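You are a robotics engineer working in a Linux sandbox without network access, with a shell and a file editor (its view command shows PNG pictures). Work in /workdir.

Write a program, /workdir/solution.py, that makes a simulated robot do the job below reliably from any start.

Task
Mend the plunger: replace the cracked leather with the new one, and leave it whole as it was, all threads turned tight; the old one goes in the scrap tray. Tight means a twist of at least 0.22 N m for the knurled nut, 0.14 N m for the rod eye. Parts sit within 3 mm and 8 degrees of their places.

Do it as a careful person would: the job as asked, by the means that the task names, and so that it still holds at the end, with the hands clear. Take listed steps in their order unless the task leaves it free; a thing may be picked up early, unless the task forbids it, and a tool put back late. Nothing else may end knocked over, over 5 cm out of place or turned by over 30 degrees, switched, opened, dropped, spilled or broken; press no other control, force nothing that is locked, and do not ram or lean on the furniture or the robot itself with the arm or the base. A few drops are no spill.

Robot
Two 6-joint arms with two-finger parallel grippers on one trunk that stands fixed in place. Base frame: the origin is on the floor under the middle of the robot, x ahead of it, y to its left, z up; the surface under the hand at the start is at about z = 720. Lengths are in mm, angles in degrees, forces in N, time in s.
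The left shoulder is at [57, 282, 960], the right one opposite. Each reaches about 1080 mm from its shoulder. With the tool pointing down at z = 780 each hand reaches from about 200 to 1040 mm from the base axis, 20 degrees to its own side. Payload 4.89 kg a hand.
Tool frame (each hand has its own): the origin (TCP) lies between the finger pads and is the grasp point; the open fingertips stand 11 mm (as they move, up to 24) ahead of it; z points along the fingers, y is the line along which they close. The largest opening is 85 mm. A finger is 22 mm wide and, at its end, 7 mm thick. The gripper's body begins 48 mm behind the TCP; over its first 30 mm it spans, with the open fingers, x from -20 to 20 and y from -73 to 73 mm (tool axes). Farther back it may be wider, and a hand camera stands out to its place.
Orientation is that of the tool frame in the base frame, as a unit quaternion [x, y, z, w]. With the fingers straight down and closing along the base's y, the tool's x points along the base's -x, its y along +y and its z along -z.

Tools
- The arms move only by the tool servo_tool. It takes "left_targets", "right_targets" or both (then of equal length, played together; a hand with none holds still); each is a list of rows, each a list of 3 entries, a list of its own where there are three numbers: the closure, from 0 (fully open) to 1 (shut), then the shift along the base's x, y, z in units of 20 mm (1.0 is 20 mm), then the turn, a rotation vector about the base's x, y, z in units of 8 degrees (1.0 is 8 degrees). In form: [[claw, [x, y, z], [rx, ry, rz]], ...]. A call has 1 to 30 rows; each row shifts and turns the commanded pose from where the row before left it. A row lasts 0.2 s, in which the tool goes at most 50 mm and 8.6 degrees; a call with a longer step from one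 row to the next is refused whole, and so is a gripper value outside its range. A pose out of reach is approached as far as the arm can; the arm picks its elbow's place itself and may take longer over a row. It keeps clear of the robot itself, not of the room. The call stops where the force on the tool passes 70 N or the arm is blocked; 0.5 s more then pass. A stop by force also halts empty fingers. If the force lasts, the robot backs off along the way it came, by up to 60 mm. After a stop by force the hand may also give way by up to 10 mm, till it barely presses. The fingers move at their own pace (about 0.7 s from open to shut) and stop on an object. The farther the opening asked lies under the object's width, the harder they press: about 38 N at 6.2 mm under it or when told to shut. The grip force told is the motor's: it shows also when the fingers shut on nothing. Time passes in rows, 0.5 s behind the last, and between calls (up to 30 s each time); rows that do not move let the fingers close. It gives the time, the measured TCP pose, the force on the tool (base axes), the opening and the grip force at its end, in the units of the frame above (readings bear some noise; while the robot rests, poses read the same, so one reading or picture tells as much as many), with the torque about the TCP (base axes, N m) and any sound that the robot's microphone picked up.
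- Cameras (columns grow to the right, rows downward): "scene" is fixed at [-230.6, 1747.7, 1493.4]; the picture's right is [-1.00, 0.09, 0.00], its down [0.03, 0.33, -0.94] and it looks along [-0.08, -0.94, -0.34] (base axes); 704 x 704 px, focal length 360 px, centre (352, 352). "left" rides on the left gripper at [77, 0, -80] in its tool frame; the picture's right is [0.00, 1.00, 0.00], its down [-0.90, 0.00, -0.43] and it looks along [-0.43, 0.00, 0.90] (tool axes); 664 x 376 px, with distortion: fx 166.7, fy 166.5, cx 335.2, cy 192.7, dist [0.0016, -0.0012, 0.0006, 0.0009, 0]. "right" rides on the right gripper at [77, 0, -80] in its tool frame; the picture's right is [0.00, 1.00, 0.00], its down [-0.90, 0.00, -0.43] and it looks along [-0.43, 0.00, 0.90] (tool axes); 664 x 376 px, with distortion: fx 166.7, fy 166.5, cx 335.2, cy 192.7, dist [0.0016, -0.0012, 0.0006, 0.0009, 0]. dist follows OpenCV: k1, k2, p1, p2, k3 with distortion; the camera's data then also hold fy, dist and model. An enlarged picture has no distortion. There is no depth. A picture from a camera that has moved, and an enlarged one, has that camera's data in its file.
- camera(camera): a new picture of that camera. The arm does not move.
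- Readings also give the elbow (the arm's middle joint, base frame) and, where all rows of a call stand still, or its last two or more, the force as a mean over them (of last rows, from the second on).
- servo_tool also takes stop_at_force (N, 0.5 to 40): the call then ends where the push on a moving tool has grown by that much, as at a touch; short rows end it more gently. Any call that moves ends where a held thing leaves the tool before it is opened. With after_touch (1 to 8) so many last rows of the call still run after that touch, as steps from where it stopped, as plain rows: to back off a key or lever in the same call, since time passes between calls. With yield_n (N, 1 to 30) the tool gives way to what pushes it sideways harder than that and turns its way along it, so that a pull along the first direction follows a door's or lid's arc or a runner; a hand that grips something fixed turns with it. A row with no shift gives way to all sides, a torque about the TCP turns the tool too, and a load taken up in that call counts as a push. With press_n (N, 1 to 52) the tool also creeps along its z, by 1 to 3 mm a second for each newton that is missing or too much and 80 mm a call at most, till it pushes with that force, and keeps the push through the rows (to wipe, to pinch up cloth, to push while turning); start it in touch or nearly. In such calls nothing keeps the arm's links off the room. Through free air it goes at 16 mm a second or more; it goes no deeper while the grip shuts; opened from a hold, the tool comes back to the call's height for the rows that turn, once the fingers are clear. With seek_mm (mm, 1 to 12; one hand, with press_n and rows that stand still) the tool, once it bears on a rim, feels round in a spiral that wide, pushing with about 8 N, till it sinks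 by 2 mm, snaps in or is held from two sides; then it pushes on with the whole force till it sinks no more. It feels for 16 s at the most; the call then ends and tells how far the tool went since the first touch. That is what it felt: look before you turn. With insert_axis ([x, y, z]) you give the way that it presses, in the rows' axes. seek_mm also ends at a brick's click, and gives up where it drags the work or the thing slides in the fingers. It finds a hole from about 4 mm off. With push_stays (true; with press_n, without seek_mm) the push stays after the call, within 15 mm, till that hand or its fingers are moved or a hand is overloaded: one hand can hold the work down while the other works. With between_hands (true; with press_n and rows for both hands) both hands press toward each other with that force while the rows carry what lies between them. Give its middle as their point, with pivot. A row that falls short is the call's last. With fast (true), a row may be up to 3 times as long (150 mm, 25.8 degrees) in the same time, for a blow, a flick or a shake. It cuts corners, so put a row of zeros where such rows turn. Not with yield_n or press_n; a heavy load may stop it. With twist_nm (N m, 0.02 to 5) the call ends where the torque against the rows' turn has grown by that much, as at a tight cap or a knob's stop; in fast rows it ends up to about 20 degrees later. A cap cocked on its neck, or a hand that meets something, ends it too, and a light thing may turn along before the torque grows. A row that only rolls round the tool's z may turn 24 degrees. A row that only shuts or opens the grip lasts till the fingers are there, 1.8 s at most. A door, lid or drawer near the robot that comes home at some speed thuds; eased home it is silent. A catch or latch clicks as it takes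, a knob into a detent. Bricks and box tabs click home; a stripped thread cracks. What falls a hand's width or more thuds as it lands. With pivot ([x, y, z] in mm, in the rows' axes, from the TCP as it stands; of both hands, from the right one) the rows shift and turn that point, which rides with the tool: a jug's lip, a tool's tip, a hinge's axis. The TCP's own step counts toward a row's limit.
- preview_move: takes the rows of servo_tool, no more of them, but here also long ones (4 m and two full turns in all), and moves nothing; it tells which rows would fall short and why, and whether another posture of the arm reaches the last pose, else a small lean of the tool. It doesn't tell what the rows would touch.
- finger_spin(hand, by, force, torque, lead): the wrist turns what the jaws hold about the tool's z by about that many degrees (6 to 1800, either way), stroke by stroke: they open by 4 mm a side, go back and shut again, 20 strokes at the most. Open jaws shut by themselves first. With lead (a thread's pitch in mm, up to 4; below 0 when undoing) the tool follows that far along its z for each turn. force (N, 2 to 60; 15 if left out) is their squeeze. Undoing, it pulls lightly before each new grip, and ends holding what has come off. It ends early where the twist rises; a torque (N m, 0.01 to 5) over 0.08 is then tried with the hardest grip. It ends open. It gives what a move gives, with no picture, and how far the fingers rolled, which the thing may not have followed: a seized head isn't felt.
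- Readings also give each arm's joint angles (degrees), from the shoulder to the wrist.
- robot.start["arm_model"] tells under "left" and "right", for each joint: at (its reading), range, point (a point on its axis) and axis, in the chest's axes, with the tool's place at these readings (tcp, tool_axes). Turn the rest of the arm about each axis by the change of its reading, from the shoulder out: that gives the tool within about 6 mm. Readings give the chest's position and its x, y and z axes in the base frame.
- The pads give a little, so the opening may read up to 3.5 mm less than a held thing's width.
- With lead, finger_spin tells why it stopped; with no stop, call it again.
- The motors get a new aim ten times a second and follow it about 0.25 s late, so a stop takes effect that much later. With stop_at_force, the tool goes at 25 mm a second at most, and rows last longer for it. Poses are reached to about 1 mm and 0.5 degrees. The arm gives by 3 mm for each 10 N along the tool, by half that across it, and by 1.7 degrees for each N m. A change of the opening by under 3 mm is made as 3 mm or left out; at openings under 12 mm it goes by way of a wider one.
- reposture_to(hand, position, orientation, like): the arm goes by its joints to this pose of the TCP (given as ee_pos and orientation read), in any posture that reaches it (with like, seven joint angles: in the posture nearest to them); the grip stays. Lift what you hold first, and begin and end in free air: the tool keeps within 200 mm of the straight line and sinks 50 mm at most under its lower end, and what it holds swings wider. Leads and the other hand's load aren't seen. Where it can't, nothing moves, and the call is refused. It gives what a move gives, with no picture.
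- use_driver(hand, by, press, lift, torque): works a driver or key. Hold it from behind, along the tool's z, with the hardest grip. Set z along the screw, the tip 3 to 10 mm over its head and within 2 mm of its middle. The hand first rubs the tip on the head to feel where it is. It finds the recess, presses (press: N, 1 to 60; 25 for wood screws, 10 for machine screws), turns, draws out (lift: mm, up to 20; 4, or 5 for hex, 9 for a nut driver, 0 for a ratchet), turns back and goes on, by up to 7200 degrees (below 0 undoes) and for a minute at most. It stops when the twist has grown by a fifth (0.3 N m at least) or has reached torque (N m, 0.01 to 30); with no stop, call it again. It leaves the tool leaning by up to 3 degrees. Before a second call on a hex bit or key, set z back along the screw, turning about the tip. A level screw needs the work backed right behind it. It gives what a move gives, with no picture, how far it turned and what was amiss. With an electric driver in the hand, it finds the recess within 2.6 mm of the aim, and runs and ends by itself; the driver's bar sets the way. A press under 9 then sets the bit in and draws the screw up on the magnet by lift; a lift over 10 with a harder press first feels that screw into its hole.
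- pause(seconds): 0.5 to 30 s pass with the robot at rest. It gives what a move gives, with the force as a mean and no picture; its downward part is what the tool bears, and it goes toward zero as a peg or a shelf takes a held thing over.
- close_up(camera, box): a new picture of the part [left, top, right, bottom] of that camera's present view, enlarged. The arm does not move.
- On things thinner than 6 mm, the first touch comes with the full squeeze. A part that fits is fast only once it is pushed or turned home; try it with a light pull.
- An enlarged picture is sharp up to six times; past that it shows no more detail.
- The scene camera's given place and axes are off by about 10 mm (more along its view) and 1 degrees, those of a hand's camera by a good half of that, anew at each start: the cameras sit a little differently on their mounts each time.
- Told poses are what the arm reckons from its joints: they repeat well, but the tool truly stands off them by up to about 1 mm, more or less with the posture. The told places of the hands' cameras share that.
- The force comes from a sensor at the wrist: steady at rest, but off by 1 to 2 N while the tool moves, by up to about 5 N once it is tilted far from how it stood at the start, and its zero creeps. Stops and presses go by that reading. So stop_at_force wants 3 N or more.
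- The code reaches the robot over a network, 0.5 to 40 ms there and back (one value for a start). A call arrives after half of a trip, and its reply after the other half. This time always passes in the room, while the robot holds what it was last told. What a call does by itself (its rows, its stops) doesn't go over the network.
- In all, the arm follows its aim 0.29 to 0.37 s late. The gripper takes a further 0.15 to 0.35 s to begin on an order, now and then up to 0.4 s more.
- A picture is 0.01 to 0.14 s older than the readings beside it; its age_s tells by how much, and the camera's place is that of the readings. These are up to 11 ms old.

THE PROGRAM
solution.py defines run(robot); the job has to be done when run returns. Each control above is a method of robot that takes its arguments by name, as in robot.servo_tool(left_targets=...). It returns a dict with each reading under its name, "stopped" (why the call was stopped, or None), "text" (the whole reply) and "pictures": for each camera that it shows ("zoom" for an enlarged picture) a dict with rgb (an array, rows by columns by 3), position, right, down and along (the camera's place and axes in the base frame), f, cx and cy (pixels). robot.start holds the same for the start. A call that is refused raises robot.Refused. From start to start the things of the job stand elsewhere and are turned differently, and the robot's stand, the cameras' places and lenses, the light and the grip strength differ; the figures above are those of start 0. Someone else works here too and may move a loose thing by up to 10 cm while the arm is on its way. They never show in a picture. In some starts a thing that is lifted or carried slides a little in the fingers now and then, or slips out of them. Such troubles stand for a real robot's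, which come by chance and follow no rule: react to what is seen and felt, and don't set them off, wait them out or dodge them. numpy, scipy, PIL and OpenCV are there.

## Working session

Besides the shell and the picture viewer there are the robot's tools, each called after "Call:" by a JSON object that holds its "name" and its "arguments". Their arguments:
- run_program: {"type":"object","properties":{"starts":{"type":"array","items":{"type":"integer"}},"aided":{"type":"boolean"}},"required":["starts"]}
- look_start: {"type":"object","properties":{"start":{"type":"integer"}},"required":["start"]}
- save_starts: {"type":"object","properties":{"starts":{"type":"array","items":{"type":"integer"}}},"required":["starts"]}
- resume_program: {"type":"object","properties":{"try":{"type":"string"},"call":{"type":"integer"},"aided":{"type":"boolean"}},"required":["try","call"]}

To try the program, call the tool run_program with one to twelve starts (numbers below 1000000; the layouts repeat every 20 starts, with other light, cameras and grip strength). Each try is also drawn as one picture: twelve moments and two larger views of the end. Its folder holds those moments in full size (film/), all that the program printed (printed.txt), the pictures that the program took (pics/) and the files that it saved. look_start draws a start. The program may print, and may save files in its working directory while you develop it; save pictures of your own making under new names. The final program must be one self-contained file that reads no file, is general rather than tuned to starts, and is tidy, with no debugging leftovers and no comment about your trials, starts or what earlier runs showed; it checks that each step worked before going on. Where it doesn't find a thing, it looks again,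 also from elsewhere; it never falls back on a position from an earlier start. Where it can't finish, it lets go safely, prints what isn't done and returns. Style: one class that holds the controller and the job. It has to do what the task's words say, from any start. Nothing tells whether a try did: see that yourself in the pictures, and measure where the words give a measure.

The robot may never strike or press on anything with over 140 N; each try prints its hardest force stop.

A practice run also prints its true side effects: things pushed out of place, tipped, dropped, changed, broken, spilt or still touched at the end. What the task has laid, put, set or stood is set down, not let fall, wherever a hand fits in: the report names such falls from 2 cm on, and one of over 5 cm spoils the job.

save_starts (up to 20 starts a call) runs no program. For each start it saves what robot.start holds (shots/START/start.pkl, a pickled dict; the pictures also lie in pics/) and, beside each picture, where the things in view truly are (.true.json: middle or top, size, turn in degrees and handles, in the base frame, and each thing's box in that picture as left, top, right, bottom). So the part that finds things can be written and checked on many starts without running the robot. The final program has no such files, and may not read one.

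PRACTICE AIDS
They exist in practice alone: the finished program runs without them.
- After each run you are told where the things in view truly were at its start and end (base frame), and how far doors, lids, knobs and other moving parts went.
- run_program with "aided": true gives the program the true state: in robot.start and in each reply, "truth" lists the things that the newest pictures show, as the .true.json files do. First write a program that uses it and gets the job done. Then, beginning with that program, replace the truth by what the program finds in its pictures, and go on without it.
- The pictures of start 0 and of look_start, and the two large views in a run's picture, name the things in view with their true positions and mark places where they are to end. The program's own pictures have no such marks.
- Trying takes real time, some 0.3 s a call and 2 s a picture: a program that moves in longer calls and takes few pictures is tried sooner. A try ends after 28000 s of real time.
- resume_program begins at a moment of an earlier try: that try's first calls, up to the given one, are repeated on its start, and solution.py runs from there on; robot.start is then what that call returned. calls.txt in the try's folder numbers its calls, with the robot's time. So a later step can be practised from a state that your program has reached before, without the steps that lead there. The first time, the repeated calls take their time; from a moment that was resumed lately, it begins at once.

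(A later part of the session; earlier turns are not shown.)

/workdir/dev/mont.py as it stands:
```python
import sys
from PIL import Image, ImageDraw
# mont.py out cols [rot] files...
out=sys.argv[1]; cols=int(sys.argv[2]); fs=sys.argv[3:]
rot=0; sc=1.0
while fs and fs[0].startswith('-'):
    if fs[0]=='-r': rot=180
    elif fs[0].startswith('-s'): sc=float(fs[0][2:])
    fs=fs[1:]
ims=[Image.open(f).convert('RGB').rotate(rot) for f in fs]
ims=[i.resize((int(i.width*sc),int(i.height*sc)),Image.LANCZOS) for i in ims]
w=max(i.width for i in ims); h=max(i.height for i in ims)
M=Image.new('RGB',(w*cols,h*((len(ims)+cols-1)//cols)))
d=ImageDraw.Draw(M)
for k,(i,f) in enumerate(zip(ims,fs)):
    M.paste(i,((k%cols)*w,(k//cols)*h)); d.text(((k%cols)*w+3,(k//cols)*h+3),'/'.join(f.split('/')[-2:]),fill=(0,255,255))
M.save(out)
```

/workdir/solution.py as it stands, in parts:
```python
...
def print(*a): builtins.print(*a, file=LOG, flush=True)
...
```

Call:
{"name": "run_program", "arguments": {"starts": [0,1,2,4], "aided": true}}

```text
start 0: the program ran to its end; ended at 522 s after 272 calls; force stops 0; side effects: none; picture: runs/009_start0/film.png
truly, at the start (base frame, mm): new leather middle [678.0, -242.0, 740.0], turned -108.0 degrees; follower ring middle [650.0, -20.0, 794.0], turned -90.0 degrees; valve disc middle [650.0, -20.0, 829.0], turned -90.0 degrees; valve weight middle [650.0, -20.0, 844.0], turned -90.0 degrees; rod eye middle [650.0, -20.0, 887.0], turned -90.0 degrees; cracked leather middle [650.0, -20.0, 785.0], turned -90.0 degrees; scrap tin top [738.0, 315.0, 724.0], turned -81.0 degrees
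truly, at the end (base frame, mm): new leather middle [678.0, -242.0, 740.0], turned -108.0 degrees; follower ring middle [650.0, -20.0, 794.0], turned -92.0 degrees; valve disc middle [450.0, -50.0, 726.0], turned -90.0 degrees; valve weight middle [449.0, -149.0, 729.0], turned -90.0 degrees; knurled nut middle [650.0, -20.0, 817.0], turned -137.0 degrees; rod eye middle [574.0, -143.0, 745.0], turned -169.0 degrees; cracked leather middle [650.0, -20.0, 785.0], turned -92.0 degrees; scrap tin top [738.0, 315.0, 724.0], turned -81.0 degrees; plunger stand middle [650.0, -20.0, 797.0], turned -90.0 degrees; leather board middle [678.0, -242.0, 725.0], turned -108.0 degrees; scrap tray middle [738.0, 315.0, 732.0], turned -81.0 degrees; pump leaflet middle [905.0, -330.0, 853.0], turned -93.0 degrees

start 1: the program ran to its end; ended at 525 s after 269 calls; force stops 0; side effects: none; picture: runs/009_start1/film.png
truly, at the start (base frame, mm): new leather middle [756.0, -300.0, 740.0], turned -105.0 degrees; follower ring middle [700.0, -70.0, 794.0], turned -90.0 degrees; valve disc middle [700.0, -70.0, 829.0], turned -90.0 degrees; valve weight middle [700.0, -70.0, 844.0], turned -90.0 degrees; rod eye middle [700.0, -70.0, 887.0], turned -90.0 degrees; cracked leather middle [700.0, -70.0, 785.0], turned -90.0 degrees; scrap tin top [795.0, 274.0, 724.0], turned -111.0 degrees
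truly, at the end (base frame, mm): new leather middle [756.0, -300.0, 740.0], turned -105.0 degrees; follower ring middle [700.0, -70.0, 794.0], turned -170.0 degrees; valve disc middle [501.0, -100.0, 726.0], turned -90.0 degrees; valve weight middle [500.0, -199.0, 729.0], turned -90.0 degrees; knurled nut middle [700.0, -70.0, 818.0], turned 7.0 degrees; rod eye middle [631.0, -182.0, 745.0], turned -174.0 degrees; cracked leather middle [700.0, -70.0, 785.0], turned -170.0 degrees; scrap tin top [795.0, 274.0, 724.0], turned -111.0 degrees; plunger stand middle [700.0, -70.0, 797.0], turned -90.0 degrees; leather board middle [756.0, -300.0, 725.0], turned -105.0 degrees; scrap tray middle [795.0, 274.0, 732.0], turned -111.0 degrees; pump leaflet middle [962.0, -386.0, 853.0], turned -91.0 degrees

start 2: the program ran to its end; ended at 510 s after 263 calls; force stops 0; side effects: none; picture: runs/009_start2/film.png
truly, at the start (base frame, mm): new leather middle [691.0, -343.0, 740.0], turned -72.0 degrees; follower ring middle [650.0, -120.0, 794.0], turned -90.0 degrees; valve disc middle [650.0, -120.0, 829.0], turned -90.0 degrees; valve weight middle [650.0, -120.0, 844.0], turned -90.0 degrees; knurled nut middle [650.0, -120.0, 816.0], turned -90.0 degrees; rod eye middle [650.0, -120.0, 887.0], turned -90.0 degrees; cracked leather middle [650.0, -120.0, 785.0], turned -90.0 degrees; scrap tin top [676.0, 200.0, 724.0], turned -107.0 degrees; pump leaflet middle [895.0, -419.0, 853.0], turned -93.0 degrees; leather board middle [691.0, -343.0, 725.0], turned -72.0 degrees; blackcurrant jam jar middle [811.0, -798.0, 969.0], turned -174.0 degrees; scrap tray middle [676.0, 200.0, 732.0], turned -107.0 degrees
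truly, at the end (base frame, mm): new leather middle [691.0, -343.0, 740.0], turned -72.0 degrees; follower ring middle [650.0, -119.0, 794.0], turned -94.0 degrees; valve disc middle [450.0, -150.0, 726.0], turned -90.0 degrees; valve weight middle [450.0, -250.0, 729.0], turned -90.0 degrees; knurled nut middle [650.0, -119.0, 819.0], turned -72.0 degrees; rod eye middle [587.0, -220.0, 745.0], turned -177.0 degrees; cracked leather middle [650.0, -119.0, 785.0], turned -94.0 degrees; scrap tin top [676.0, 200.0, 724.0], turned -107.0 degrees; plunger stand middle [650.0, -119.0, 797.0], turned -90.0 degrees; leather board middle [691.0, -343.0, 725.0], turned -72.0 degrees; scrap tray middle [676.0, 200.0, 732.0], turned -107.0 degrees; pump leaflet middle [895.0, -419.0, 853.0], turned -93.0 degrees

start 4: the program ran to its end; ended at 541 s after 274 calls; force stops 0; side effects: none; picture: runs/009_start4/film.png
truly, at the start (base frame, mm): new leather middle [733.0, -229.0, 740.0], turned -96.0 degrees; follower ring middle [700.0, -20.0, 794.0], turned -90.0 degrees; valve disc middle [700.0, -20.0, 829.0], turned -90.0 degrees; valve weight middle [700.0, -20.0, 844.0], turned -90.0 degrees; rod eye middle [700.0, -20.0, 887.0], turned -90.0 degrees; cracked leather middle [700.0, -20.0, 785.0], turned -90.0 degrees; scrap tin top [791.0, 328.0, 724.0], turned -86.0 degrees; plunger stand middle [700.0, -20.0, 797.0], turned -90.0 degrees
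truly, at the end (base frame, mm): new leather middle [733.0, -229.0, 740.0], turned -96.0 degrees; follower ring middle [700.0, -21.0, 794.0], turned -154.0 degrees; valve disc middle [501.0, -50.0, 726.0], turned -95.0 degrees; valve weight middle [500.0, -150.0, 729.0], turned -90.0 degrees; knurled nut middle [699.0, -20.0, 817.0], turned -24.0 degrees; rod eye middle [627.0, -145.0, 745.0], turned -171.0 degrees; cracked leather middle [700.0, -21.0, 785.0], turned -154.0 degrees; scrap tin top [791.0, 328.0, 724.0], turned -86.0 degrees; plunger stand middle [699.0, -20.0, 797.0], turned -89.0 degrees; leather board middle [733.0, -229.0, 725.0], turned -96.0 degrees; pump leaflet middle [953.0, -324.0, 853.0], turned -87.0 degrees; scrap tray middle [791.0, 328.0, 732.0], turned -86.0 degrees
```

```bash
cd /workdir && cat > dev/brief.py <<'E'
import sys,re
prev=''
for ln in open(sys.argv[1]):
    ln=ln.rstrip()
    if ln.startswith(('fastback','grip','undo')) and '-a' not in sys.argv: continue
    m=re.match(r'(.*) t ([\d.]+) (\[.*?\]) (\[.*?\]) e (\[.*?\]) (\[.*?\]) F (\[.*?\]) M (\[.*?\]) op (\S+) (\S+) J6 (\S+) ?(.*)',ln)
    if m: print(('\n%s %s z%s F%s Mz%s op%s J%s %s'%(m[1],m[2],m[3].split(',')[2][:-1],m[7].replace(' ',''),m[8].split(',')[2][:-1],m[9],m[11],m[12][:30])),end='')
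    elif ' T ' in ln: print(' |',re.sub(r'.*\[(.*)\] yaw (\S+) tilt (.*)',r'\1 y\2 t\3',ln).replace('.0',''),end='')
    elif 'truth' in ln or 'picture' in ln: pass
    else: print('\n',ln[:170],end='')
E
python3 dev/brief.py runs/009_start0/log.txt; grep fastback runs/009_start0/log.txt | head -3
```

```text
 [650.0, -20.0, 829.0] (0, 0)
 refused row 1 steps farther than a row can; nothing moved
 refused row 1 steps farther than a row can; nothing moved
 refused row 1 steps farther than a row can; nothing moved
 refused row 1 steps farther than a row can; nothing moved
 refused row 1 steps farther than a row can; nothing moved
pull 5 64.7 z 918.0 F[-0.1,0.2,-8.9] Mz -0.01 op12.1 J-168.1 
 refused row 1 steps farther than a row can; nothing moved
pull 6 77.2 z 922.3 F[0.1,-0.5,-1.1] Mz -0.02 op12.1 J-167.9 
    in hand  eye [-0.4 -0.1 23.6] tilt 0 at [650.0, -20.0, 929.0] op 12.1
    in hand  eye [-0.7 -0.  23.3] tilt 0 at [650.0, -20.0, 906.0] op 12.1
down 81.9 z 919.7 F[-0.3,-0.1,1.0] Mz 0.01 op12.1 J-167.9 stopped in row 5 (right hand):
    >> stopped in row 5 (right hand): the force on the tool changed by as much as was asked; the commanded pose now lies on the row's line, as far along as the tool got
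    in hand  eye [-0.3  0.2 22.7] tilt 0 at [650.0, -20.0, 897.0] op 12.1 stopped in row 5 (right hand): the force on the tool changed by as much as was asked; the command
press 83.4 z 919.7 F[-0.3,-0.4,4.7] Mz 0.02 op12.1 J-167.9 
    in hand  eye [-0.3  0.1 23.7] tilt 0 at [650.0, -20.0, 896.0] op 12.1
start 84.8 z 919.4 F[-2.0,-2.9,4.4] Mz 0.02 op12.1 J-84.3  | 650, -20, 896 y108 t0
pull 86.3 z 919.4 F[-0.8,-0.4,-6.0] Mz 0.0 op12.1 J-84.3 
start 88.6 z 919.0 F[-4.6,-0.9,4.3] Mz 0.02 op12.1 J-0.2  | 650, -20, 896 y23 t0
pull 90.1 z 919.0 F[-3.2,-0.5,-3.2] Mz 0.02 op12.1 J-0.1 
start 92.4 z 918.7 F[-4.7,-1.3,2.9] Mz 0.01 op12.1 J83.8  | 650, -20, 895 y-60 t0
pull 93.8 z 918.7 F[-3.5,-0.6,-4.9] Mz 0.01 op12.1 J83.8 
start 96.2 z 918.4 F[-1.6,-1.6,3.2] Mz 0.02 op12.1 J167.5  | 650, -20, 895 y-144 t0
pull 97.6 z 918.4 F[-0.1,-0.4,-5.8] Mz 0.01 op12.1 J167.6 
 refused row 1 steps farther than a row can; nothing moved
screw 110.9 z 914.0 F[0.7,-0.8,0.7] Mz 0.02 op12.1 J168.3  | 650, -20, 894 y-145 t0
 refused row 1 steps farther than a row can; nothing moved
screw 123.2 z 912.5 F[0.3,-0.1,-0.2] Mz 0.01 op12.1 J168.0  | 650, -20, 892 y-145 t0
 refused row 1 steps farther than a row can; nothing moved
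screw 134.1 z 911.2 F[0.2,0.1,0.1] Mz 0.0 op12.1 J168.0  | 650, -20, 891 y-145 t0
 refused row 1 steps farther than a row can; nothing moved
screw 145.3 z 909.5 F[0.2,-0.1,0.4] Mz 0.01 op12.1 J168.0  | 650, -20, 889 y-145 t0
 refused row 1 steps farther than a row can; nothing moved
screw 162.0 z 908.4 F[0.6,-0.5,-2.4] Mz -0.04 op12.1 J167.8  | 650, -20, 888 y-145 t0
 refused row 1 steps farther than a row can; nothing moved
screw 170.8 z 909.6 F[0.2,0.0,-0.2] Mz -0.05 op12.1 J-168.1 stopped in row 2 (right hand):
    >> stopped in row 2 (right hand): the torque grew by the amount asked; the commanded pose is now the measured one | 650, -20, 888 y-169 t0
tighten 172.3 z 909.6 F[0.5,-0.4,-0.3] Mz 0.63 op12.1 J-165.7  | 650, -20, 887 y-170 t0
open 173.7 z 909.6 F[0.4,0.0,-0.7] Mz -0.02 op41.5 J-164.7  | 650, -20, 887 y-170 t0
break 177.0 z 909.6 F[0.2,-0.1,0.2] Mz -0.24 op12.1 J-167.2 
break 178.2 z 909.6 F[0.5,-0.2,-0.1] Mz -0.27 op12.1 J-170.1 
break 179.5 z 909.6 F[1.0,0.3,-0.3] Mz -0.25 op12.1 J-173.1 
break 180.7 z 909.6 F[2.0,-5.6,0.2] Mz -0.24 op12.1 J-175.2 
break 181.6 z 909.6 F[2.2,-5.9,0.2] Mz -0.22 op12.1 J-175.2 
    >> right hand out of reach, approached as far as the arm can: row 1 (row 1: joint 6 at its end (1 is at the shoulder); short by 2.0 mm and 4.0 degrees)
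break 182.8 z 909.6 F[0.7,-8.5,0.3] Mz -0.22 op12.1 J-175.2 
 refused row 1 steps farther than a row can; nothing moved
 refused row 1 steps farther than a row can; nothing moved
 refused row 1 steps farther than a row can; nothing moved
 refused row 1 steps farther than a row can; nothing moved
 refused row 1 steps farther than a row can; nothing moved
pull 5 239.1 z 917.4 F[5.9,-5.2,-6.1] Mz -0.05 op12.1 J-167.8 
 refused row 1 steps farther than a row can; nothing moved
pull 6 252.0 z 920.6 F[5.0,-5.2,-2.0] Mz -0.02 op12.1 J-167.6 
    in hand  eye [-1.3 -0.1 22.7] tilt 1 at [647.0, -17.0, 929.0] op 12.1
    in hand over eye [-1.8  0.3 22.7] tilt 1 at [573.0, -142.0, 929.0] op 12.1
    in hand low eye [-1.  0. 23.] tilt 1 at [574.0, -142.0, 760.0] op 12.1
parked eye 260.7 z 768.1 F[0.5,-0.5,-0.2] Mz -0.01 op12.1 J-175.4 stopped in row 13 (right hand)
    >> stopped in row 13 (right hand): the force on the tool changed by as much as was asked; the commanded pose now lies on the row's line, as far along as the tool got | 574, -143, 745 y-169 t0
at weight 275.8 z 859.8 F[0.4,-0.1,-0.3] Mz -0.02 op53.6 J23.5 
    in hand gripped weight [-0.1 -0.7 15.9] tilt 0 at [650.0, -20.0, 844.0] op 31.9
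    in hand lifted weight [-0.4 -0.5 15.9] tilt 0 at [650.0, -20.0, 899.0] op 31.9
    in hand over weight [ 0.3 -0.4 16.6] tilt 0 at [450.0, -150.0, 898.0] op 31.9
    in hand low weight [ 0.4  0.2 15.8] tilt 0 at [449.0, -149.0, 745.0] op 31.9
parked weight 287.8 z 745.3 F[0.6,0.2,-0.1] Mz -0.03 op31.9 J18.6 stopped in row 14 (right hand)
    >> stopped in row 14 (right hand): the force on the tool changed by as much as was asked; the commanded pose now lies on the row's line, as far along as the tool got | 449, -149, 729 y-90 t0
at disc 297.8 z 846.1 F[0.4,-0.4,0.5] Mz -0.04 op66.0 J23.2 
    in hand gripped disc [ 0.   0.2 17.3] tilt 0 at [650.0, -20.0, 829.0] op 44.0
    in hand lifted disc [ 0.1  0.3 17.7] tilt 0 at [650.0, -20.0, 895.0] op 44.0
    in hand over disc [ 0.4  0.1 17.6] tilt 0 at [450.0, -50.0, 895.0] op 44.0
    in hand low disc [ 0.3 -0.2 17.7] tilt 0 at [450.0, -50.0, 740.0] op 44.0
parked disc 309.9 z 743.3 F[0.2,-0.7,-0.2] Mz -0.02 op44.0 J29.0 stopped in row 13 (right hand)
    >> stopped in row 13 (right hand): the force on the tool changed by as much as was asked; the commanded pose now lies on the row's line, as far along as the tool got | 450, -50, 726 y-90 t0
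at nut 322.5 z 833.7 F[0.7,-0.5,0.1] Mz -0.03 op55.5 J143.3 
    in hand gripped nut [-1.2  0.4 17.8] tilt 0 at [650.0, -20.0, 816.0] op 34.4
 refused row 1 steps farther than a row can; nothing moved
 refused row 1 steps farther than a row can; nothing moved
 refused row 1 steps farther than a row can; nothing moved
 refused row 1 steps farther than a row can; nothing moved
 refused row 1 steps farther than a row can; nothing moved
pull 5 379.8 z 843.0 F[0.4,0.1,-6.5] Mz 0.0 op34.4 J-168.2 
 refused row 1 steps farther than a row can; nothing moved
pull 6 391.9 z 846.4 F[0.3,-0.3,-1.2] Mz -0.03 op34.1 J-168.0 
    in hand lifted nut [-0.2  0.5 15.3] tilt 0 at [650.0, -20.0, 896.0] op 34.1
    in hand  nut [-0.7  0.5 15.9] tilt 0 at [650.0, -20.0, 888.0] op 34.1
down 401.0 z 843.8 F[0.1,-0.4,0.2] Mz -0.02 op34.1 J-168.0 stopped in row 23 (right hand)
    >> stopped in row 23 (right hand): the force on the tool changed by as much as was asked; the commanded pose now lies on the row's line, as far along as the tool got
    in hand  nut [-0.7  0.3 15.8] tilt 0 at [650.0, -20.0, 828.0] op 34.1 stopped in row 23 (right hand): the force on the tool changed by as much as was asked; the comman
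press 402.5 z 843.8 F[-1.3,-1.5,6.1] Mz -0.02 op34.1 J-168.0 
    in hand  nut [-0.7  0.3 15.8] tilt 0 at [650.0, -20.0, 828.0] op 34.1
start 404.4 z 843.3 F[-2.4,-4.2,4.1] Mz 0.02 op34.1 J-83.9  | 650, -20, 827 y-7 t0
pull 405.9 z 843.3 F[0.2,-3.1,-3.9] Mz 0.01 op34.1 J-83.9 
start 408.2 z 842.8 F[-5.4,-3.6,4.6] Mz 0.02 op34.1 J-0.3  | 650, -20, 827 y-90 t0
pull 409.6 z 842.8 F[-2.6,-3.6,-3.3] Mz 0.01 op34.1 J-0.2 
start 411.9 z 842.3 F[-4.1,-1.9,4.1] Mz 0.02 op34.1 J83.9  | 650, -20, 827 y-174 t0
pull 413.4 z 842.4 F[-2.8,-0.9,-3.7] Mz 0.02 op34.1 J84.0 
start 415.7 z 842.1 F[-1.6,-2.0,4.3] Mz 0.02 op34.1 J167.9  | 650, -20, 826 y102 t0
pull 417.1 z 842.1 F[0.1,-0.7,-6.2] Mz 0.0 op34.1 J167.9 
 refused row 1 steps farther than a row can; nothing moved
screw 430.0 z 837.5 F[0.9,2.5,-0.2] Mz 0.01 op34.4 J168.3  | 650, -20, 824 y126 t0
 refused row 1 steps farther than a row can; nothing moved
screw 440.2 z 835.8 F[0.6,-0.1,0.3] Mz 0.0 op34.1 J167.9  | 650, -20, 822 y149 t0
 refused row 1 steps farther than a row can; nothing moved
screw 451.1 z 834.5 F[0.4,0.0,0.2] Mz 0.02 op33.5 J168.2  | 650, -20, 820 y173 t0
 refused row 1 steps farther than a row can; nothing moved
screw 462.1 z 833.0 F[0.5,-0.6,0.1] Mz 0.0 op33.2 J167.8  | 650, -20, 819 y-161 t0
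 refused row 1 steps farther than a row can; nothing moved
screw 478.1 z 831.5 F[1.1,0.1,1.0] Mz -0.13 op34.1 J95.7 stopped in row 23 (right hand)
    >> stopped in row 23 (right hand): the torque grew by the amount asked; the commanded pose is now the measured one | 650, -20, 817 y-65 t0
tighten 479.5 z 831.5 F[0.2,-0.4,-0.3] Mz 0.08 op34.1 J98.2  | 650, -20, 817 y-67 t0
tighten 481.0 z 831.5 F[0.2,-0.7,-0.2] Mz 0.08 op34.1 J101.4  | 650, -20, 817 y-70 t0
tighten 482.4 z 831.5 F[-0.4,-0.4,0.2] Mz 0.05 op34.1 J104.5  | 650, -20, 817 y-73 t0
tighten 483.9 z 831.5 F[0.4,-0.7,-0.2] Mz 0.06 op34.1 J107.4  | 650, -20, 817 y-76 t0
tighten 485.3 z 831.5 F[0.4,-0.2,-0.1] Mz 0.04 op34.1 J110.6  | 650, -20, 817 y-79 t0
tighten 486.7 z 831.5 F[0.4,-0.1,0.0] Mz 0.06 op34.1 J113.5  | 650, -20, 817 y-82 t0
tighten 488.2 z 831.5 F[0.6,-0.1,0.1] Mz 0.08 op34.1 J116.4  | 650, -20, 817 y-85 t0
tighten 489.6 z 831.5 F[0.3,-0.4,0.3] Mz 0.05 op34.1 J119.4  | 650, -20, 817 y-88 t0
tighten 491.1 z 831.5 F[0.1,-0.2,0.3] Mz 0.08 op34.1 J122.3  | 650, -20, 817 y-90 t0
tighten 492.5 z 831.5 F[0.0,0.0,-0.6] Mz 0.08 op34.1 J125.4  | 650, -20, 817 y-93 t0
tighten 493.9 z 831.5 F[0.3,-0.5,0.1] Mz 0.05 op34.1 J128.3  | 650, -20, 817 y-96 t0
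tighten 495.4 z 831.5 F[0.6,-0.4,-0.1] Mz 0.06 op34.1 J131.2  | 650, -20, 817 y-99 t0
tighten 496.8 z 831.5 F[0.4,-0.6,0.3] Mz 0.08 op34.1 J134.3  | 650, -20, 817 y-102 t0
tighten 498.3 z 831.5 F[0.5,-0.4,-0.1] Mz 0.06 op34.1 J137.2  | 650, -20, 817 y-105 t0
tighten 499.7 z 831.5 F[0.5,-0.6,-0.2] Mz 0.02 op34.1 J140.3  | 650, -20, 817 y-108 t0
tighten 501.1 z 831.6 F[0.5,0.1,-0.6] Mz 0.06 op34.1 J143.3  | 650, -20, 817 y-111 t0
tighten 502.6 z 831.5 F[0.2,-0.5,0.1] Mz 0.07 op34.1 J146.5  | 650, -20, 817 y-114 t0
tighten 504.0 z 831.5 F[0.8,-0.3,-0.4] Mz 0.06 op34.1 J149.4  | 650, -20, 817 y-117 t0
tighten 505.5 z 831.6 F[0.1,-0.7,-0.4] Mz 0.05 op34.1 J152.3  | 650, -20, 817 y-119 t0
tighten 506.9 z 831.6 F[0.4,-0.1,-0.2] Mz 0.06 op34.1 J155.4  | 650, -20, 817 y-122 t0
tighten 508.4 z 831.6 F[0.4,0.0,0.1] Mz 0.06 op34.1 J158.3  | 650, -20, 817 y-125 t0
tighten 509.8 z 831.6 F[0.3,-0.5,0.2] Mz 0.06 op34.1 J161.5  | 650, -20, 817 y-128 t0
tighten 516.4 z 831.6 F[1.1,-0.5,-0.2] Mz 0.0 op33.5 J-15.5  | 650, -20, 817 y-131 t0
tighten 517.8 z 831.6 F[0.8,-0.2,-0.4] Mz 0.01 op33.5 J-12.4  | 650, -20, 817 y-134 t0
tighten 519.2 z 831.6 F[0.4,-0.9,0.0] Mz 0.03 op33.5 J-9.7  | 650, -20, 817 y-137 t0
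open 520.5 z 831.6 F[0.1,-1.2,-0.3] Mz -0.01 op45.9 J-9.7  | 650, -20, 817 y-137 t0
```

```bash
cd /workdir && for s in 1 2 4; do echo; echo "=== $s"; python3 dev/brief.py runs/009_start$s/log.txt | grep -v -e refused -e '>> stopped in row [0-9]* (right hand): the force' -e 'in hand [olgi]' -e '^parked' -e '^at ' -e '^pull' | sed 's/>> stopped in row.*measured one//; s/stopped in row/STOP/; s/: the force on.*//' | awk '/^tighten/{n++; if(n>3 && n%6) next} /^break/{b++; if(b>2) next} {print}' | cut -c1-130; done; grep -h -i -e sound -e heard -e crack runs/009_start*/log.txt | head
```

```text
=== 1

 [700.0, -70.0, 829.0] (1, 0)
    in hand  eye [-0.6  0.1 22.6] tilt 0 at [699.0, -70.0, 930.0] op 12.1
    in hand  eye [-0.3  0.4 21.9] tilt 0 at [701.0, -70.0, 907.0] op 12.1
down 81.7 z 918.9 F[0.4,-0.2,0.4] Mz 0.0 op12.1 J-167.8 STOP 6 (right hand):
    in hand  eye [-0.8  0.2 21.9] tilt 0 at [700.0, -70.0, 897.0] op 12.1 STOP 6 (right hand)
press 83.2 z 918.8 F[-0.7,-0.8,6.1] Mz 0.0 op12.1 J-167.8 
    in hand  eye [-0.8  0.1 22.8] tilt 0 at [700.0, -70.0, 896.0] op 12.1
start 85.1 z 918.3 F[-3.6,-1.5,4.7] Mz 0.03 op12.1 J-84.4  | 700, -70, 896 y102 t0
start 89.4 z 917.9 F[-4.6,-1.4,4.1] Mz 0.04 op12.1 J-0.4  | 700, -70, 896 y18 t0
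start 93.3 z 917.5 F[-3.6,2.0,3.8] Mz 0.04 op12.1 J83.8  | 700, -70, 895 y-66 t0
start 97.2 z 917.2 F[-1.2,-0.2,4.1] Mz 0.03 op12.1 J167.8  | 700, -70, 895 y-150 t0
screw 112.4 z 913.3 F[0.3,-0.1,0.4] Mz 0.04 op12.1 J167.8  | 700, -70, 894 y-150 t0
screw 124.4 z 912.1 F[0.2,-0.1,0.2] Mz 0.02 op12.1 J168.4  | 700, -70, 892 y-150 t0
screw 135.5 z 910.3 F[-0.5,-0.5,0.2] Mz 0.04 op12.1 J167.8  | 700, -70, 891 y-150 t0
screw 148.2 z 909.4 F[1.0,2.0,2.5] Mz 0.03 op12.1 J168.0  | 700, -70, 889 y-150 t0
screw 162.8 z 907.6 F[0.3,-0.4,-2.0] Mz 0.01 op12.1 J167.8  | 700, -70, 888 y-150 t0
screw 171.0 z 909.1 F[0.2,0.3,-0.4] Mz -0.25 op12.1 J-166.9 STOP 2 (right hand):
     | 700, -70, 888 y-175 t0
tighten 172.5 z 909.1 F[0.5,-0.5,-0.3] Mz 0.56 op12.1 J-165.3  | 700, -70, 887 y-176 t0
open 174.0 z 909.1 F[0.5,-0.3,-0.5] Mz 0.03 op41.6 J-164.3  | 700, -70, 887 y-176 t0
break 176.7 z 909.1 F[0.1,-0.2,0.3] Mz -0.24 op12.1 J-166.9 
break 178.0 z 909.1 F[0.0,-0.4,0.1] Mz -0.23 op12.1 J-169.7 
    >> right hand out of reach, approached as far as the arm can: row 1 (row 1: joint 6 at its end (1 is at the shoulder); short b
    in hand  eye [-0.8 -0.5 22. ] tilt 0 at [698.0, -67.0, 929.0] op 12.1
    in hand  nut [ 0.7  0.1 15.6] tilt 0 at [701.0, -70.0, 888.0] op 34.3
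down 405.8 z 843.4 F[0.0,-0.2,1.1] Mz 0.02 op34.1 J-167.7 STOP 23 (right hand)
    in hand  nut [-0.3  0.2 15.4] tilt 0 at [700.0, -70.0, 828.0] op 34.1 STOP 23 (right hand)
press 407.2 z 843.4 F[-0.9,-0.4,4.9] Mz 0.0 op34.1 J-167.7 
    in hand  nut [-0.3  0.2 15.4] tilt 0 at [700.0, -70.0, 828.0] op 34.1
start 409.2 z 842.9 F[-0.9,-0.4,4.7] Mz 0.05 op34.1 J-84.2  | 700, -70, 827 y-8 t0
start 413.5 z 842.8 F[-2.0,-1.0,4.8] Mz 0.05 op34.1 J-0.4  | 700, -70, 827 y-92 t0
start 417.3 z 842.3 F[-2.0,-0.7,2.8] Mz 0.05 op34.1 J83.8  | 700, -70, 827 y-176 t0
start 421.2 z 841.5 F[-1.9,1.5,4.9] Mz 0.04 op34.1 J167.9  | 700, -70, 826 y100 t0
screw 437.4 z 837.0 F[-0.3,0.0,0.4] Mz 0.05 op34.1 J168.0  | 700, -70, 824 y124 t0
screw 449.3 z 835.6 F[0.8,0.5,0.3] Mz 0.05 op34.3 J167.9  | 700, -70, 822 y148 t0
screw 461.3 z 833.9 F[-0.5,0.1,0.3] Mz 0.05 op34.1 J167.7  | 700, -70, 820 y172 t0
screw 473.9 z 832.6 F[-0.1,0.1,0.2] Mz 0.04 op33.2 J168.0  | 700, -70, 819 y-164 t0
screw 485.1 z 832.4 F[-1.4,0.7,0.2] Mz -0.02 op33.7 J-49.1 STOP 12 (right hand)
     | 700, -70, 818 y80 t0
tighten 486.6 z 832.3 F[0.7,0.3,0.1] Mz 0.04 op33.7 J-46.9  | 700, -70, 818 y78 t0
tighten 488.1 z 832.3 F[0.0,0.1,0.5] Mz 0.1 op33.7 J-43.9  | 700, -70, 818 y75 t0
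tighten 492.5 z 832.3 F[0.1,-0.1,0.2] Mz 0.14 op33.2 J-35.0  | 700, -70, 818 y66 t0
tighten 501.4 z 832.3 F[0.0,-0.1,0.2] Mz 0.18 op33.2 J-17.1  | 700, -70, 818 y49 t0
tighten 510.2 z 832.3 F[-0.1,0.0,0.6] Mz 0.16 op33.2 J1.1  | 700, -70, 818 y31 t0
tighten 519.1 z 832.3 F[0.4,3.0,-0.3] Mz 0.14 op33.2 J19.2  | 700, -70, 818 y13 t0
open 523.3 z 832.2 F[0.1,-0.2,0.5] Mz 0.02 op45.5 J25.3  | 700, -70, 818 y7 t0

=== 2

 [650.0, -120.0, 829.0] (0, 2)
    in hand  eye [-0.4 -0.7 22.5] tilt 0 at [650.0, -120.0, 930.0] op 12.0
    in hand  eye [-0.9 -0.5 22.2] tilt 0 at [649.0, -118.0, 907.0] op 12.0
down 80.2 z 919.5 F[0.6,-2.4,-1.7] Mz -0.03 op12.0 J-167.8 STOP 5 (right hand):
    in hand  eye [-0.7 -0.1 22.5] tilt 0 at [650.0, -120.0, 897.0] op 12.0 STOP 5 (right hand)
press 81.7 z 919.5 F[0.7,-5.4,4.7] Mz -0.02 op12.0 J-167.7 
    in hand  eye [-0.7 -0.1 23.5] tilt 0 at [650.0, -120.0, 896.0] op 12.0
start 83.6 z 919.1 F[-2.8,-7.3,4.9] Mz 0.02 op12.0 J-83.8  | 650, -120, 896 y99 t0
start 87.8 z 918.7 F[-5.7,-5.9,5.4] Mz 0.02 op12.0 J-0.1  | 650, -120, 896 y16 t0
start 91.6 z 918.4 F[-2.3,-2.5,3.2] Mz 0.02 op12.0 J83.9  | 650, -120, 895 y-68 t0
start 95.4 z 918.0 F[0.5,-4.1,4.1] Mz 0.04 op12.0 J168.0  | 650, -120, 895 y-153 t0
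screw 112.5 z 914.4 F[-1.9,-4.4,1.1] Mz 0.02 op12.0 J167.8  | 650, -120, 894 y-152 t0
screw 124.9 z 912.9 F[-1.9,-3.7,0.7] Mz 0.01 op12.0 J168.1  | 650, -120, 892 y-153 t0
screw 137.1 z 911.5 F[0.7,-2.7,0.1] Mz 0.02 op12.0 J167.8  | 650, -120, 891 y-152 t0
screw 150.8 z 910.0 F[-2.4,-4.3,1.3] Mz 0.05 op12.0 J167.8  | 650, -120, 889 y-152 t0
screw 167.7 z 908.6 F[1.3,-2.9,0.2] Mz 0.06 op12.0 J168.0  | 650, -120, 888 y-153 t0
screw 175.7 z 910.3 F[-0.1,-0.2,0.1] Mz -0.22 op12.0 J-167.1 STOP 2 (right hand):
     | 650, -120, 887 y-178 t0
tighten 177.1 z 910.3 F[0.8,-0.1,0.5] Mz 0.65 op12.5 J-165.4  | 650, -120, 887 y-178 t0
open 178.6 z 910.3 F[0.0,-0.1,0.3] Mz -0.01 op42.1 J-164.2  | 650, -120, 887 y-178 t0
break 181.3 z 910.3 F[0.0,-0.1,0.4] Mz -0.27 op12.0 J-166.6 
break 182.5 z 910.3 F[0.1,0.0,0.5] Mz -0.26 op12.0 J-169.7 
    >> right hand out of reach, approached as far as the arm can: row 1 (row 1: joint 6 at its end (1 is at the shoulder); short b
    in hand  eye [-1.7 -0.6 23.4] tilt 1 at [647.0, -117.0, 929.0] op 12.0
    in hand  nut [ 0.2  0.2 15.3] tilt 0 at [650.0, -118.0, 888.0] op 34.1
down 408.4 z 842.3 F[2.1,-1.8,-3.1] Mz 0.0 op33.3 J-168.4 STOP 23 (right hand)
    in hand  nut [-0.3 -0.6 14.3] tilt 0 at [650.0, -119.0, 828.0] op 33.3 STOP 23 (right hand)
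press 409.9 z 842.3 F[0.9,-5.4,5.1] Mz 0.02 op33.3 J-168.3 
    in hand  nut [-0.3 -0.5 14.3] tilt 0 at [650.0, -119.0, 828.0] op 33.3
start 411.4 z 841.6 F[-2.7,-7.4,3.7] Mz 0.05 op33.3 J-84.3  | 650, -119, 827 y-5 t0
start 415.2 z 841.2 F[-4.9,-6.7,4.7] Mz 0.03 op33.3 J-0.1  | 650, -119, 827 y-89 t0
start 419.0 z 840.8 F[-3.0,-2.5,3.5] Mz 0.03 op33.3 J83.7  | 650, -119, 827 y-173 t0
start 422.8 z 840.3 F[-1.0,-4.4,4.2] Mz 0.03 op33.3 J167.8  | 650, -119, 826 y103 t0
screw 438.4 z 835.7 F[0.7,-3.8,0.6] Mz 0.03 op33.5 J167.9  | 650, -119, 824 y127 t0
screw 449.6 z 834.4 F[0.4,-2.9,0.9] Mz 0.04 op34.3 J168.0  | 650, -119, 822 y151 t0
screw 461.9 z 832.7 F[1.0,-3.3,0.6] Mz 0.03 op34.3 J167.7  | 650, -119, 820 y175 t0
screw 471.0 z 831.9 F[0.1,-1.0,0.6] Mz -0.04 op34.1 J3.2 STOP 9 (right hand):
     | 650, -119, 820 y3 t0
tighten 472.5 z 831.9 F[-0.3,-0.5,0.6] Mz 0.05 op34.1 J5.9  | 650, -119, 820 y0 t0
tighten 473.9 z 831.9 F[0.0,-0.4,0.7] Mz 0.04 op34.1 J8.7  | 650, -119, 820 y-3 t0
tighten 478.3 z 831.9 F[0.0,-0.4,0.8] Mz 0.07 op34.1 J17.6  | 650, -119, 819 y-11 t0
tighten 487.0 z 831.9 F[-0.3,-0.3,0.5] Mz 0.12 op33.5 J35.3  | 650, -119, 819 y-29 t0
tighten 495.7 z 831.9 F[-0.1,-0.1,0.7] Mz 0.11 op33.5 J53.5  | 650, -119, 819 y-48 t0
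tighten 504.4 z 831.8 F[-0.4,-0.8,0.6] Mz 0.17 op33.5 J71.4  | 650, -119, 819 y-66 t0
open 508.6 z 831.9 F[-0.2,-0.5,0.6] Mz 0.0 op45.5 J77.6  | 650, -119, 819 y-72 t0

=== 4

 [700.0, -20.0, 829.0] (-2.2, -2.2)
    in hand  eye [ 0.2  0.1 22.5] tilt 0 at [700.0, -20.0, 930.0] op 11.9
    in hand  eye [ 0.7  0.9 21.9] tilt 0 at [699.0, -23.0, 907.0] op 11.9
down 83.7 z 918.1 F[4.3,6.7,-3.4] Mz 0.01 op11.9 J-168.2 STOP 6 (right hand):
    in hand  eye [ 0.4  0.4 21.1] tilt 0 at [700.0, -20.0, 897.0] op 11.9 STOP 6 (right hand)
press 85.2 z 918.2 F[3.0,4.8,5.0] Mz -0.01 op11.9 J-168.2 
    in hand  eye [ 0.8  0.8 21.2] tilt 1 at [700.0, -21.0, 897.0] op 11.9
start 86.7 z 917.8 F[3.0,5.5,4.7] Mz 0.03 op11.9 J-84.2  | 700, -20, 896 y106 t0
start 91.1 z 917.4 F[3.8,5.5,4.7] Mz 0.04 op11.9 J0.0  | 700, -20, 896 y22 t0
start 95.0 z 917.0 F[3.3,5.8,3.0] Mz 0.02 op11.9 J83.6  | 700, -20, 896 y-62 t0
start 99.4 z 916.8 F[3.2,5.0,5.4] Mz 0.03 op11.9 J167.9  | 700, -20, 895 y-146 t0
screw 116.2 z 912.4 F[1.0,6.2,-0.5] Mz 0.03 op11.9 J167.9  | 700, -20, 894 y-146 t0
screw 128.7 z 911.1 F[1.6,6.4,-0.2] Mz 0.02 op11.9 J167.7  | 700, -20, 892 y-146 t0
screw 141.3 z 910.0 F[1.0,5.1,1.7] Mz 0.03 op11.9 J167.8  | 700, -20, 891 y-146 t0
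screw 154.2 z 908.4 F[1.2,5.7,0.6] Mz 0.02 op11.9 J167.8  | 700, -20, 889 y-146 t0
screw 170.1 z 906.8 F[1.2,6.8,0.1] Mz 0.03 op11.9 J167.7  | 700, -20, 888 y-146 t0
screw 178.3 z 908.4 F[0.2,0.2,-0.2] Mz -0.16 op11.9 J-166.1 STOP 2 (right hand):
     | 700, -20, 888 y-172 t0
tighten 179.8 z 908.4 F[-0.1,0.0,-0.2] Mz 0.18 op11.9 J-163.9  | 700, -20, 888 y-174 t0
tighten 181.3 z 908.4 F[0.0,0.0,0.3] Mz 0.18 op11.9 J-161.0  | 700, -20, 888 y-177 t0
tighten 182.8 z 908.4 F[-0.7,-0.3,0.0] Mz 0.21 op11.9 J-158.0  | 700, -20, 888 y180 t0
tighten 187.3 z 908.3 F[0.2,0.2,-0.5] Mz 0.75 op12.2 J-149.7  | 700, -20, 887 y172 t0
open 188.8 z 908.4 F[-0.1,-0.3,0.1] Mz -0.01 op42.1 J-148.7  | 700, -20, 887 y173 t0
break 191.6 z 908.4 F[0.1,-0.1,-0.5] Mz -0.26 op11.9 J-151.1 
break 192.9 z 908.4 F[-0.5,0.2,-0.1] Mz -0.25 op11.9 J-153.8 
    in hand  eye [ 0.7  0.4 20.6] tilt 0 at [699.0, -20.0, 930.0] op 11.9
    in hand  nut [ 0.4  0.  15.3] tilt 0 at [698.0, -22.0, 889.0] op 33.8
down 418.3 z 843.1 F[0.5,3.0,-2.4] Mz -0.09 op33.5 J-167.9 STOP 23 (right hand)
    in hand  nut [ 1.   0.1 15.1] tilt 0 at [699.0, -20.0, 828.0] op 33.5 STOP 23 (right hand)
press 419.8 z 843.0 F[-1.0,4.6,5.3] Mz -0.11 op33.5 J-167.9 
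    in hand  nut [ 1.1  0.1 15. ] tilt 0 at [699.0, -20.0, 828.0] op 33.5
start 421.8 z 842.6 F[-0.8,4.7,4.6] Mz 0.05 op33.5 J-84.3  | 699, -20, 827 y-1 t0
start 425.7 z 842.2 F[2.1,4.9,5.0] Mz 0.03 op33.5 J-0.4  | 699, -20, 827 y-85 t0
start 430.1 z 841.8 F[1.8,5.6,6.1] Mz 0.04 op33.5 J83.8  | 699, -20, 827 y-169 t0
start 434.0 z 841.3 F[-1.5,4.7,5.8] Mz 0.03 op33.5 J167.6  | 699, -20, 826 y107 t0
screw 450.4 z 836.5 F[-2.2,4.2,0.3] Mz 0.01 op33.8 J168.1  | 699, -20, 824 y132 t0
screw 462.9 z 835.4 F[-1.7,5.6,-0.2] Mz 0.03 op34.6 J168.0  | 699, -20, 822 y157 t0
screw 475.9 z 833.7 F[-2.0,4.3,0.1] Mz 0.03 op34.6 J167.8  | 699, -20, 821 y-179 t0
screw 488.7 z 832.4 F[0.9,5.7,0.0] Mz 0.04 op33.8 J168.3  | 699, -20, 819 y-156 t0
screw 500.5 z 832.0 F[-0.3,-1.1,0.6] Mz -0.03 op33.1 J-13.7 STOP 15 (right hand)
     | 699, -20, 818 y50 t0
tighten 509.5 z 831.9 F[0.0,1.8,-0.1] Mz 0.04 op33.1 J3.8  | 699, -20, 818 y33 t0
tighten 518.5 z 831.9 F[-0.3,-0.3,0.5] Mz 0.08 op33.1 J21.7  | 699, -20, 818 y15 t0
tighten 527.5 z 831.8 F[0.3,3.3,-0.1] Mz 0.23 op33.1 J39.4  | 699, -20, 817 y-3 t0
tighten 536.5 z 831.6 F[0.2,3.2,-0.5] Mz 0.23 op33.1 J57.5  | 699, -20, 817 y-21 t0
open 539.7 z 831.7 F[-0.9,-0.2,0.0] Mz 0.02 op45.7 J60.7  | 699, -20, 817 y-24 t0
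```

```bash
cd /workdir && grep -h -E '^(at |grip|undo)' runs/009_start1/log.txt | sed -n '1,6p;24,34p' | cut -c1-210; sed -n 1,14p runs/009_start1/calls.txt | cut -c1-150; ls runs/009_start1/film
```

```text
grip t 7.8 [699.9, -70.3, 909.4] [  0.1  -0.1 -90. ] e [-0.1 -0.3  0.4] [ 0.  -0.2 -0. ] F [-0.7, -0.4, 0.2] M [0.05, 0.04, 0.02] op 12.1 30.2 J6 108.1 
undo t 10.8 [699.5, -70.1, 910.3] [   0.    -0.2 -173.7] e [-0.5 -0.1  0.1] [-0.1 -0.   0.2] F [-3.3, -0.5, 1.1] M [0.03, 0.02, -0.02] op 12.1 30.0 J6 -168.2 
undo t 21.1 [699.7, -69.9, 912.4] [  -0.2    0.2 -173.8] e [-0.3  0.1  0.8] [ 0.1  0.1 -0. ] F [-0.3, -0.3, 0.3] M [-0.01, -0.05, -0.04] op 12.1 29.7 J6 -168.1 
undo t 31.6 [699.9, -70.0, 913.3] [  -0.2    0.2 -174. ] e [-0.1  0.   0.3] [ 0.1  0.1 -0. ] F [-0.1, -0.4, 0.1] M [0.01, -0.03, -0.03] op 12.1 29.9 J6 -168.0 
undo t 42.1 [699.7, -69.7, 915.0] [  -0.2    0.2 -173.7] e [-0.3  0.3  0.6] [0.1 0.1 0.2] F [0.3, 0.0, 0.1] M [-0.01, 0.06, -0.02] op 12.1 29.8 J6 -168.2 
undo t 52.5 [700.3, -70.0, 916.5] [   0.    0. -174.] e [0.3 0.  0.7] [-0.  -0.   0.3] F [0.3, -0.2, 0.4] M [0.04, 0.03, -0.03] op 12.1 29.3 J6 -167.9 
at disc t 299.4 [699.3, -70.1, 845.9] [ 0.   0.  -0.1] e [-0.7 -0.1 -0. ] [ 0.  -0.  -0.1] F [0.4, -0.3, 0.1] M [0.03, 0.05, 0.01] op 66.0 0.1 J6 18.1 
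grip t 301.6 [699.3, -70.1, 845.9] [ 0.   0.  -0.1] e [-0.7 -0.1 -0. ] [ 0.  -0.  -0.1] F [0.4, -0.3, 0.0] M [0.02, 0.04, 0.01] op 44.0 29.8 J6 18.1 
at nut t 323.7 [699.0, -70.0, 834.0] [   0.    0. -120.] e [-1.   0.   0.8] [0. 0. 0.] F [0.2, 0.0, 0.3] M [-0.02, 0.04, 0.01] op 56.1 0.0 J6 138.1 
grip t 325.6 [699.7, -70.4, 833.8] [ 1.0e-01  0.0e+00 -1.2e+02] e [-0.3 -0.4  0.6] [ 0.1 -0.1  0. ] F [3.1, -1.0, 0.4] M [-0.04, -0.14, 0.01] op 34.3 29.6 J6 138.1 
undo t 329.1 [699.3, -69.6, 835.8] [   0.2    0.  -174.2] e [-0.7  0.4  0.9] [ 0.  -0.1 -0.3] F [0.7, 2.4, 2.3] M [-0.09, 0.07, -0.02] op 34.3 30.1 J6 -167.8 
undo t 339.7 [699.2, -69.8, 836.7] [   0.    -0.2 -173.7] e [-0.8  0.2 -0.1] [-0.1 -0.  -0.1] F [0.5, 2.6, 0.3] M [-0.01, 0.05, -0.02] op 34.1 29.0 J6 -168.2 
undo t 350.5 [699.7, -69.8, 838.6] [   0.    -0.2 -173.8] e [-0.3  0.2 -0.1] [-0.1 -0.   0.1] F [0.2, 2.5, 2.8] M [-0.02, 0.01, -0.03] op 33.7 29.7 J6 -168.1 
undo t 361.2 [699.9, -69.5, 839.8] [   0.    -0.3 -173.6] e [-0.1  0.5 -0.7] [-0.2 -0.   0.3] F [3.8, -0.1, -0.3] M [-0.03, 0.02, -0.05] op 33.7 29.8 J6 -168.2 
undo t 371.1 [699.1, -69.9, 841.0] [  -0.2    0.  -173.9] e [-0.9  0.1 -1.4] [-0.   0.1 -0.2] F [-0.1, 2.3, 0.3] M [0.02, 0.04, -0.02] op 34.1 30.0 J6 -168.0 
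undo t 381.7 [699.3, -69.8, 843.0] [   0.     0.  -173.9] e [-0.7  0.2 -1.3] [-0.  -0.  -0.3] F [-0.4, 2.2, 2.8] M [-0.04, 0.04, -0.03] op 34.3 29.0 J6 -168.0 
undo t 394.9 [699.3, -70.0, 843.3] [  -0.2   -0.2 -173.6] e [-0.7  0.  -2.8] [-0.1  0.1  0. ] F [0.7, 0.5, 0.0] M [-0.06, 0.08, 0.01] op 34.3 29.6 J6 -168.3 
1 1.9 s servo_tool
2 5.2 s servo_tool
3 6.3 s servo_tool
4 7.8 s servo_tool
5 10.8 s servo_tool
6 12.3 s servo_tool
7 16.0 s servo_tool
8 17.5 s servo_tool
9 21.1 s servo_tool
10 22.6 s servo_tool
11 26.3 s servo_tool
12 28.0 s servo_tool
13 31.6 s servo_tool
14 33.1 s servo_tool
00_0s.png
01_21s.png
02_42s.png
03_70s.png
04_93s.png
05_119s.png
06_163s.png
07_205s.png
08_257s.png
09_341s.png
10_430s.png
11_525s.png
```

View /workdir/runs/009_start1/film.png

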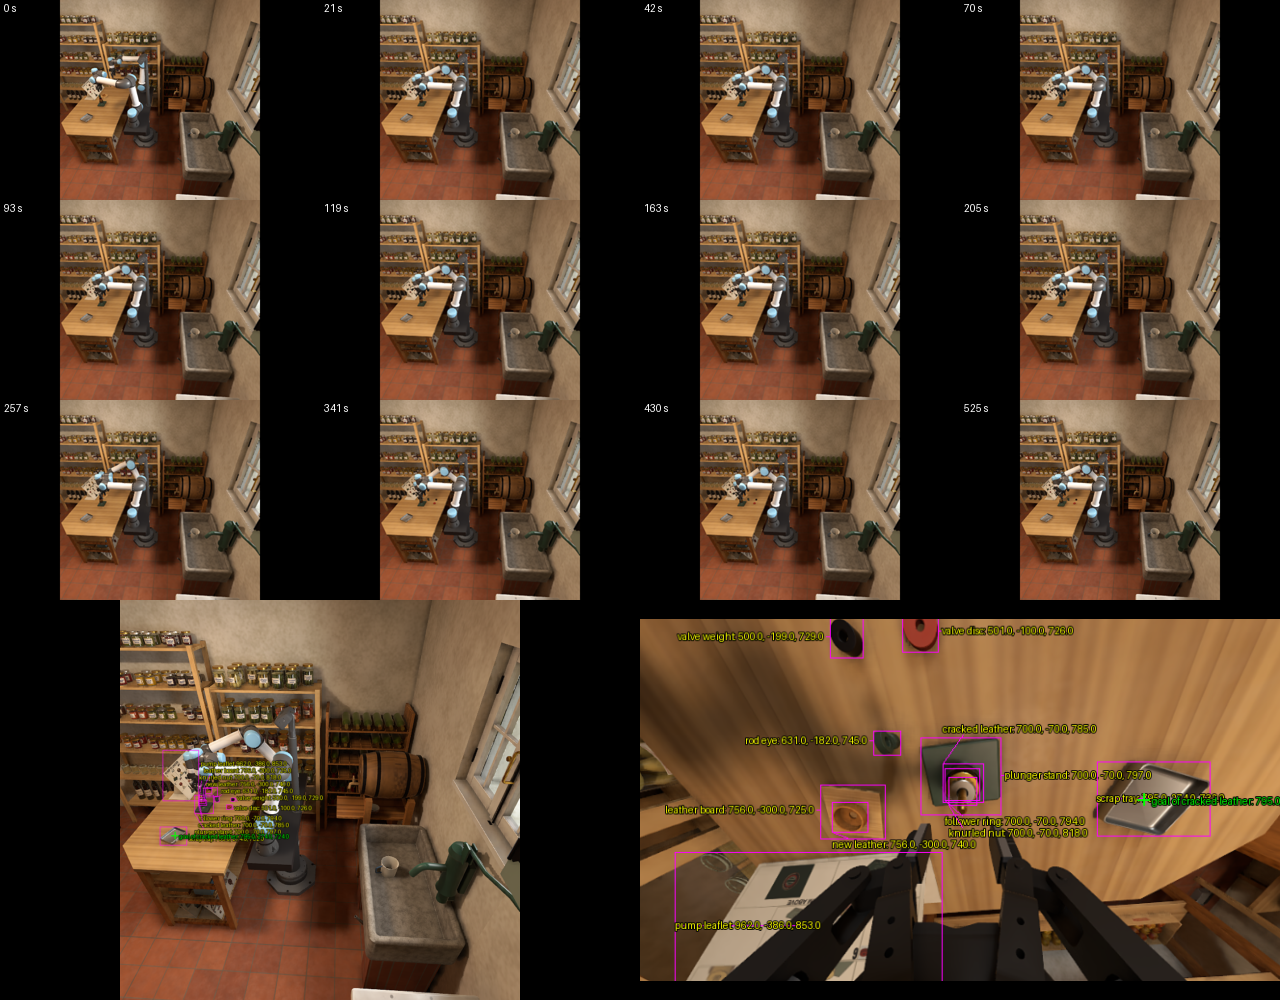

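```bash
cd /workdir && ls runs/002_start0/*.png runs/003_start0/*.png runs/008_start14/*.png runs/008_start3/*.png | xargs -n1 basename | tr '\n' ' '; python3 dev/mont.py pics/m.png 2 runs/002_start0/a_tr*zoom.png shots/14/pics/000_left.png shots/14/pics/000_right.png shots/3/pics/000_left.png
```

```text
a_leaf.png a_leaf_zoom.png a_nl.png a_nl_zoom.png a_pl.png a_pl_zoom.png a_pl_zoom2.png a_pl_zoom3.png film.png a_leaf.png a_leaf1.png a_leaf2.png a_leaf3.png a_leaf4.png b0.png b0z.png b1z.png film.png film.png right_c0.png right_c1.png right_c2.png right_c3.png right_w0.png right_w1.png film.png right_c0.png right_c1.png right_c2.png right_c3.png right_w0.png right_w1.png Traceback (most recent call last):
  File "/workdir/dev/mont.py", line 10, in <module>
    ims=[Image.open(f).convert('RGB').rotate(rot) for f in fs]
         ~~~~~~~~~~^^^
    fp = builtins.open(filename, "rb")
FileNotFoundError: [Errno 2] No such file or directory: 'runs/002_start0/a_tr*zoom.png'
```

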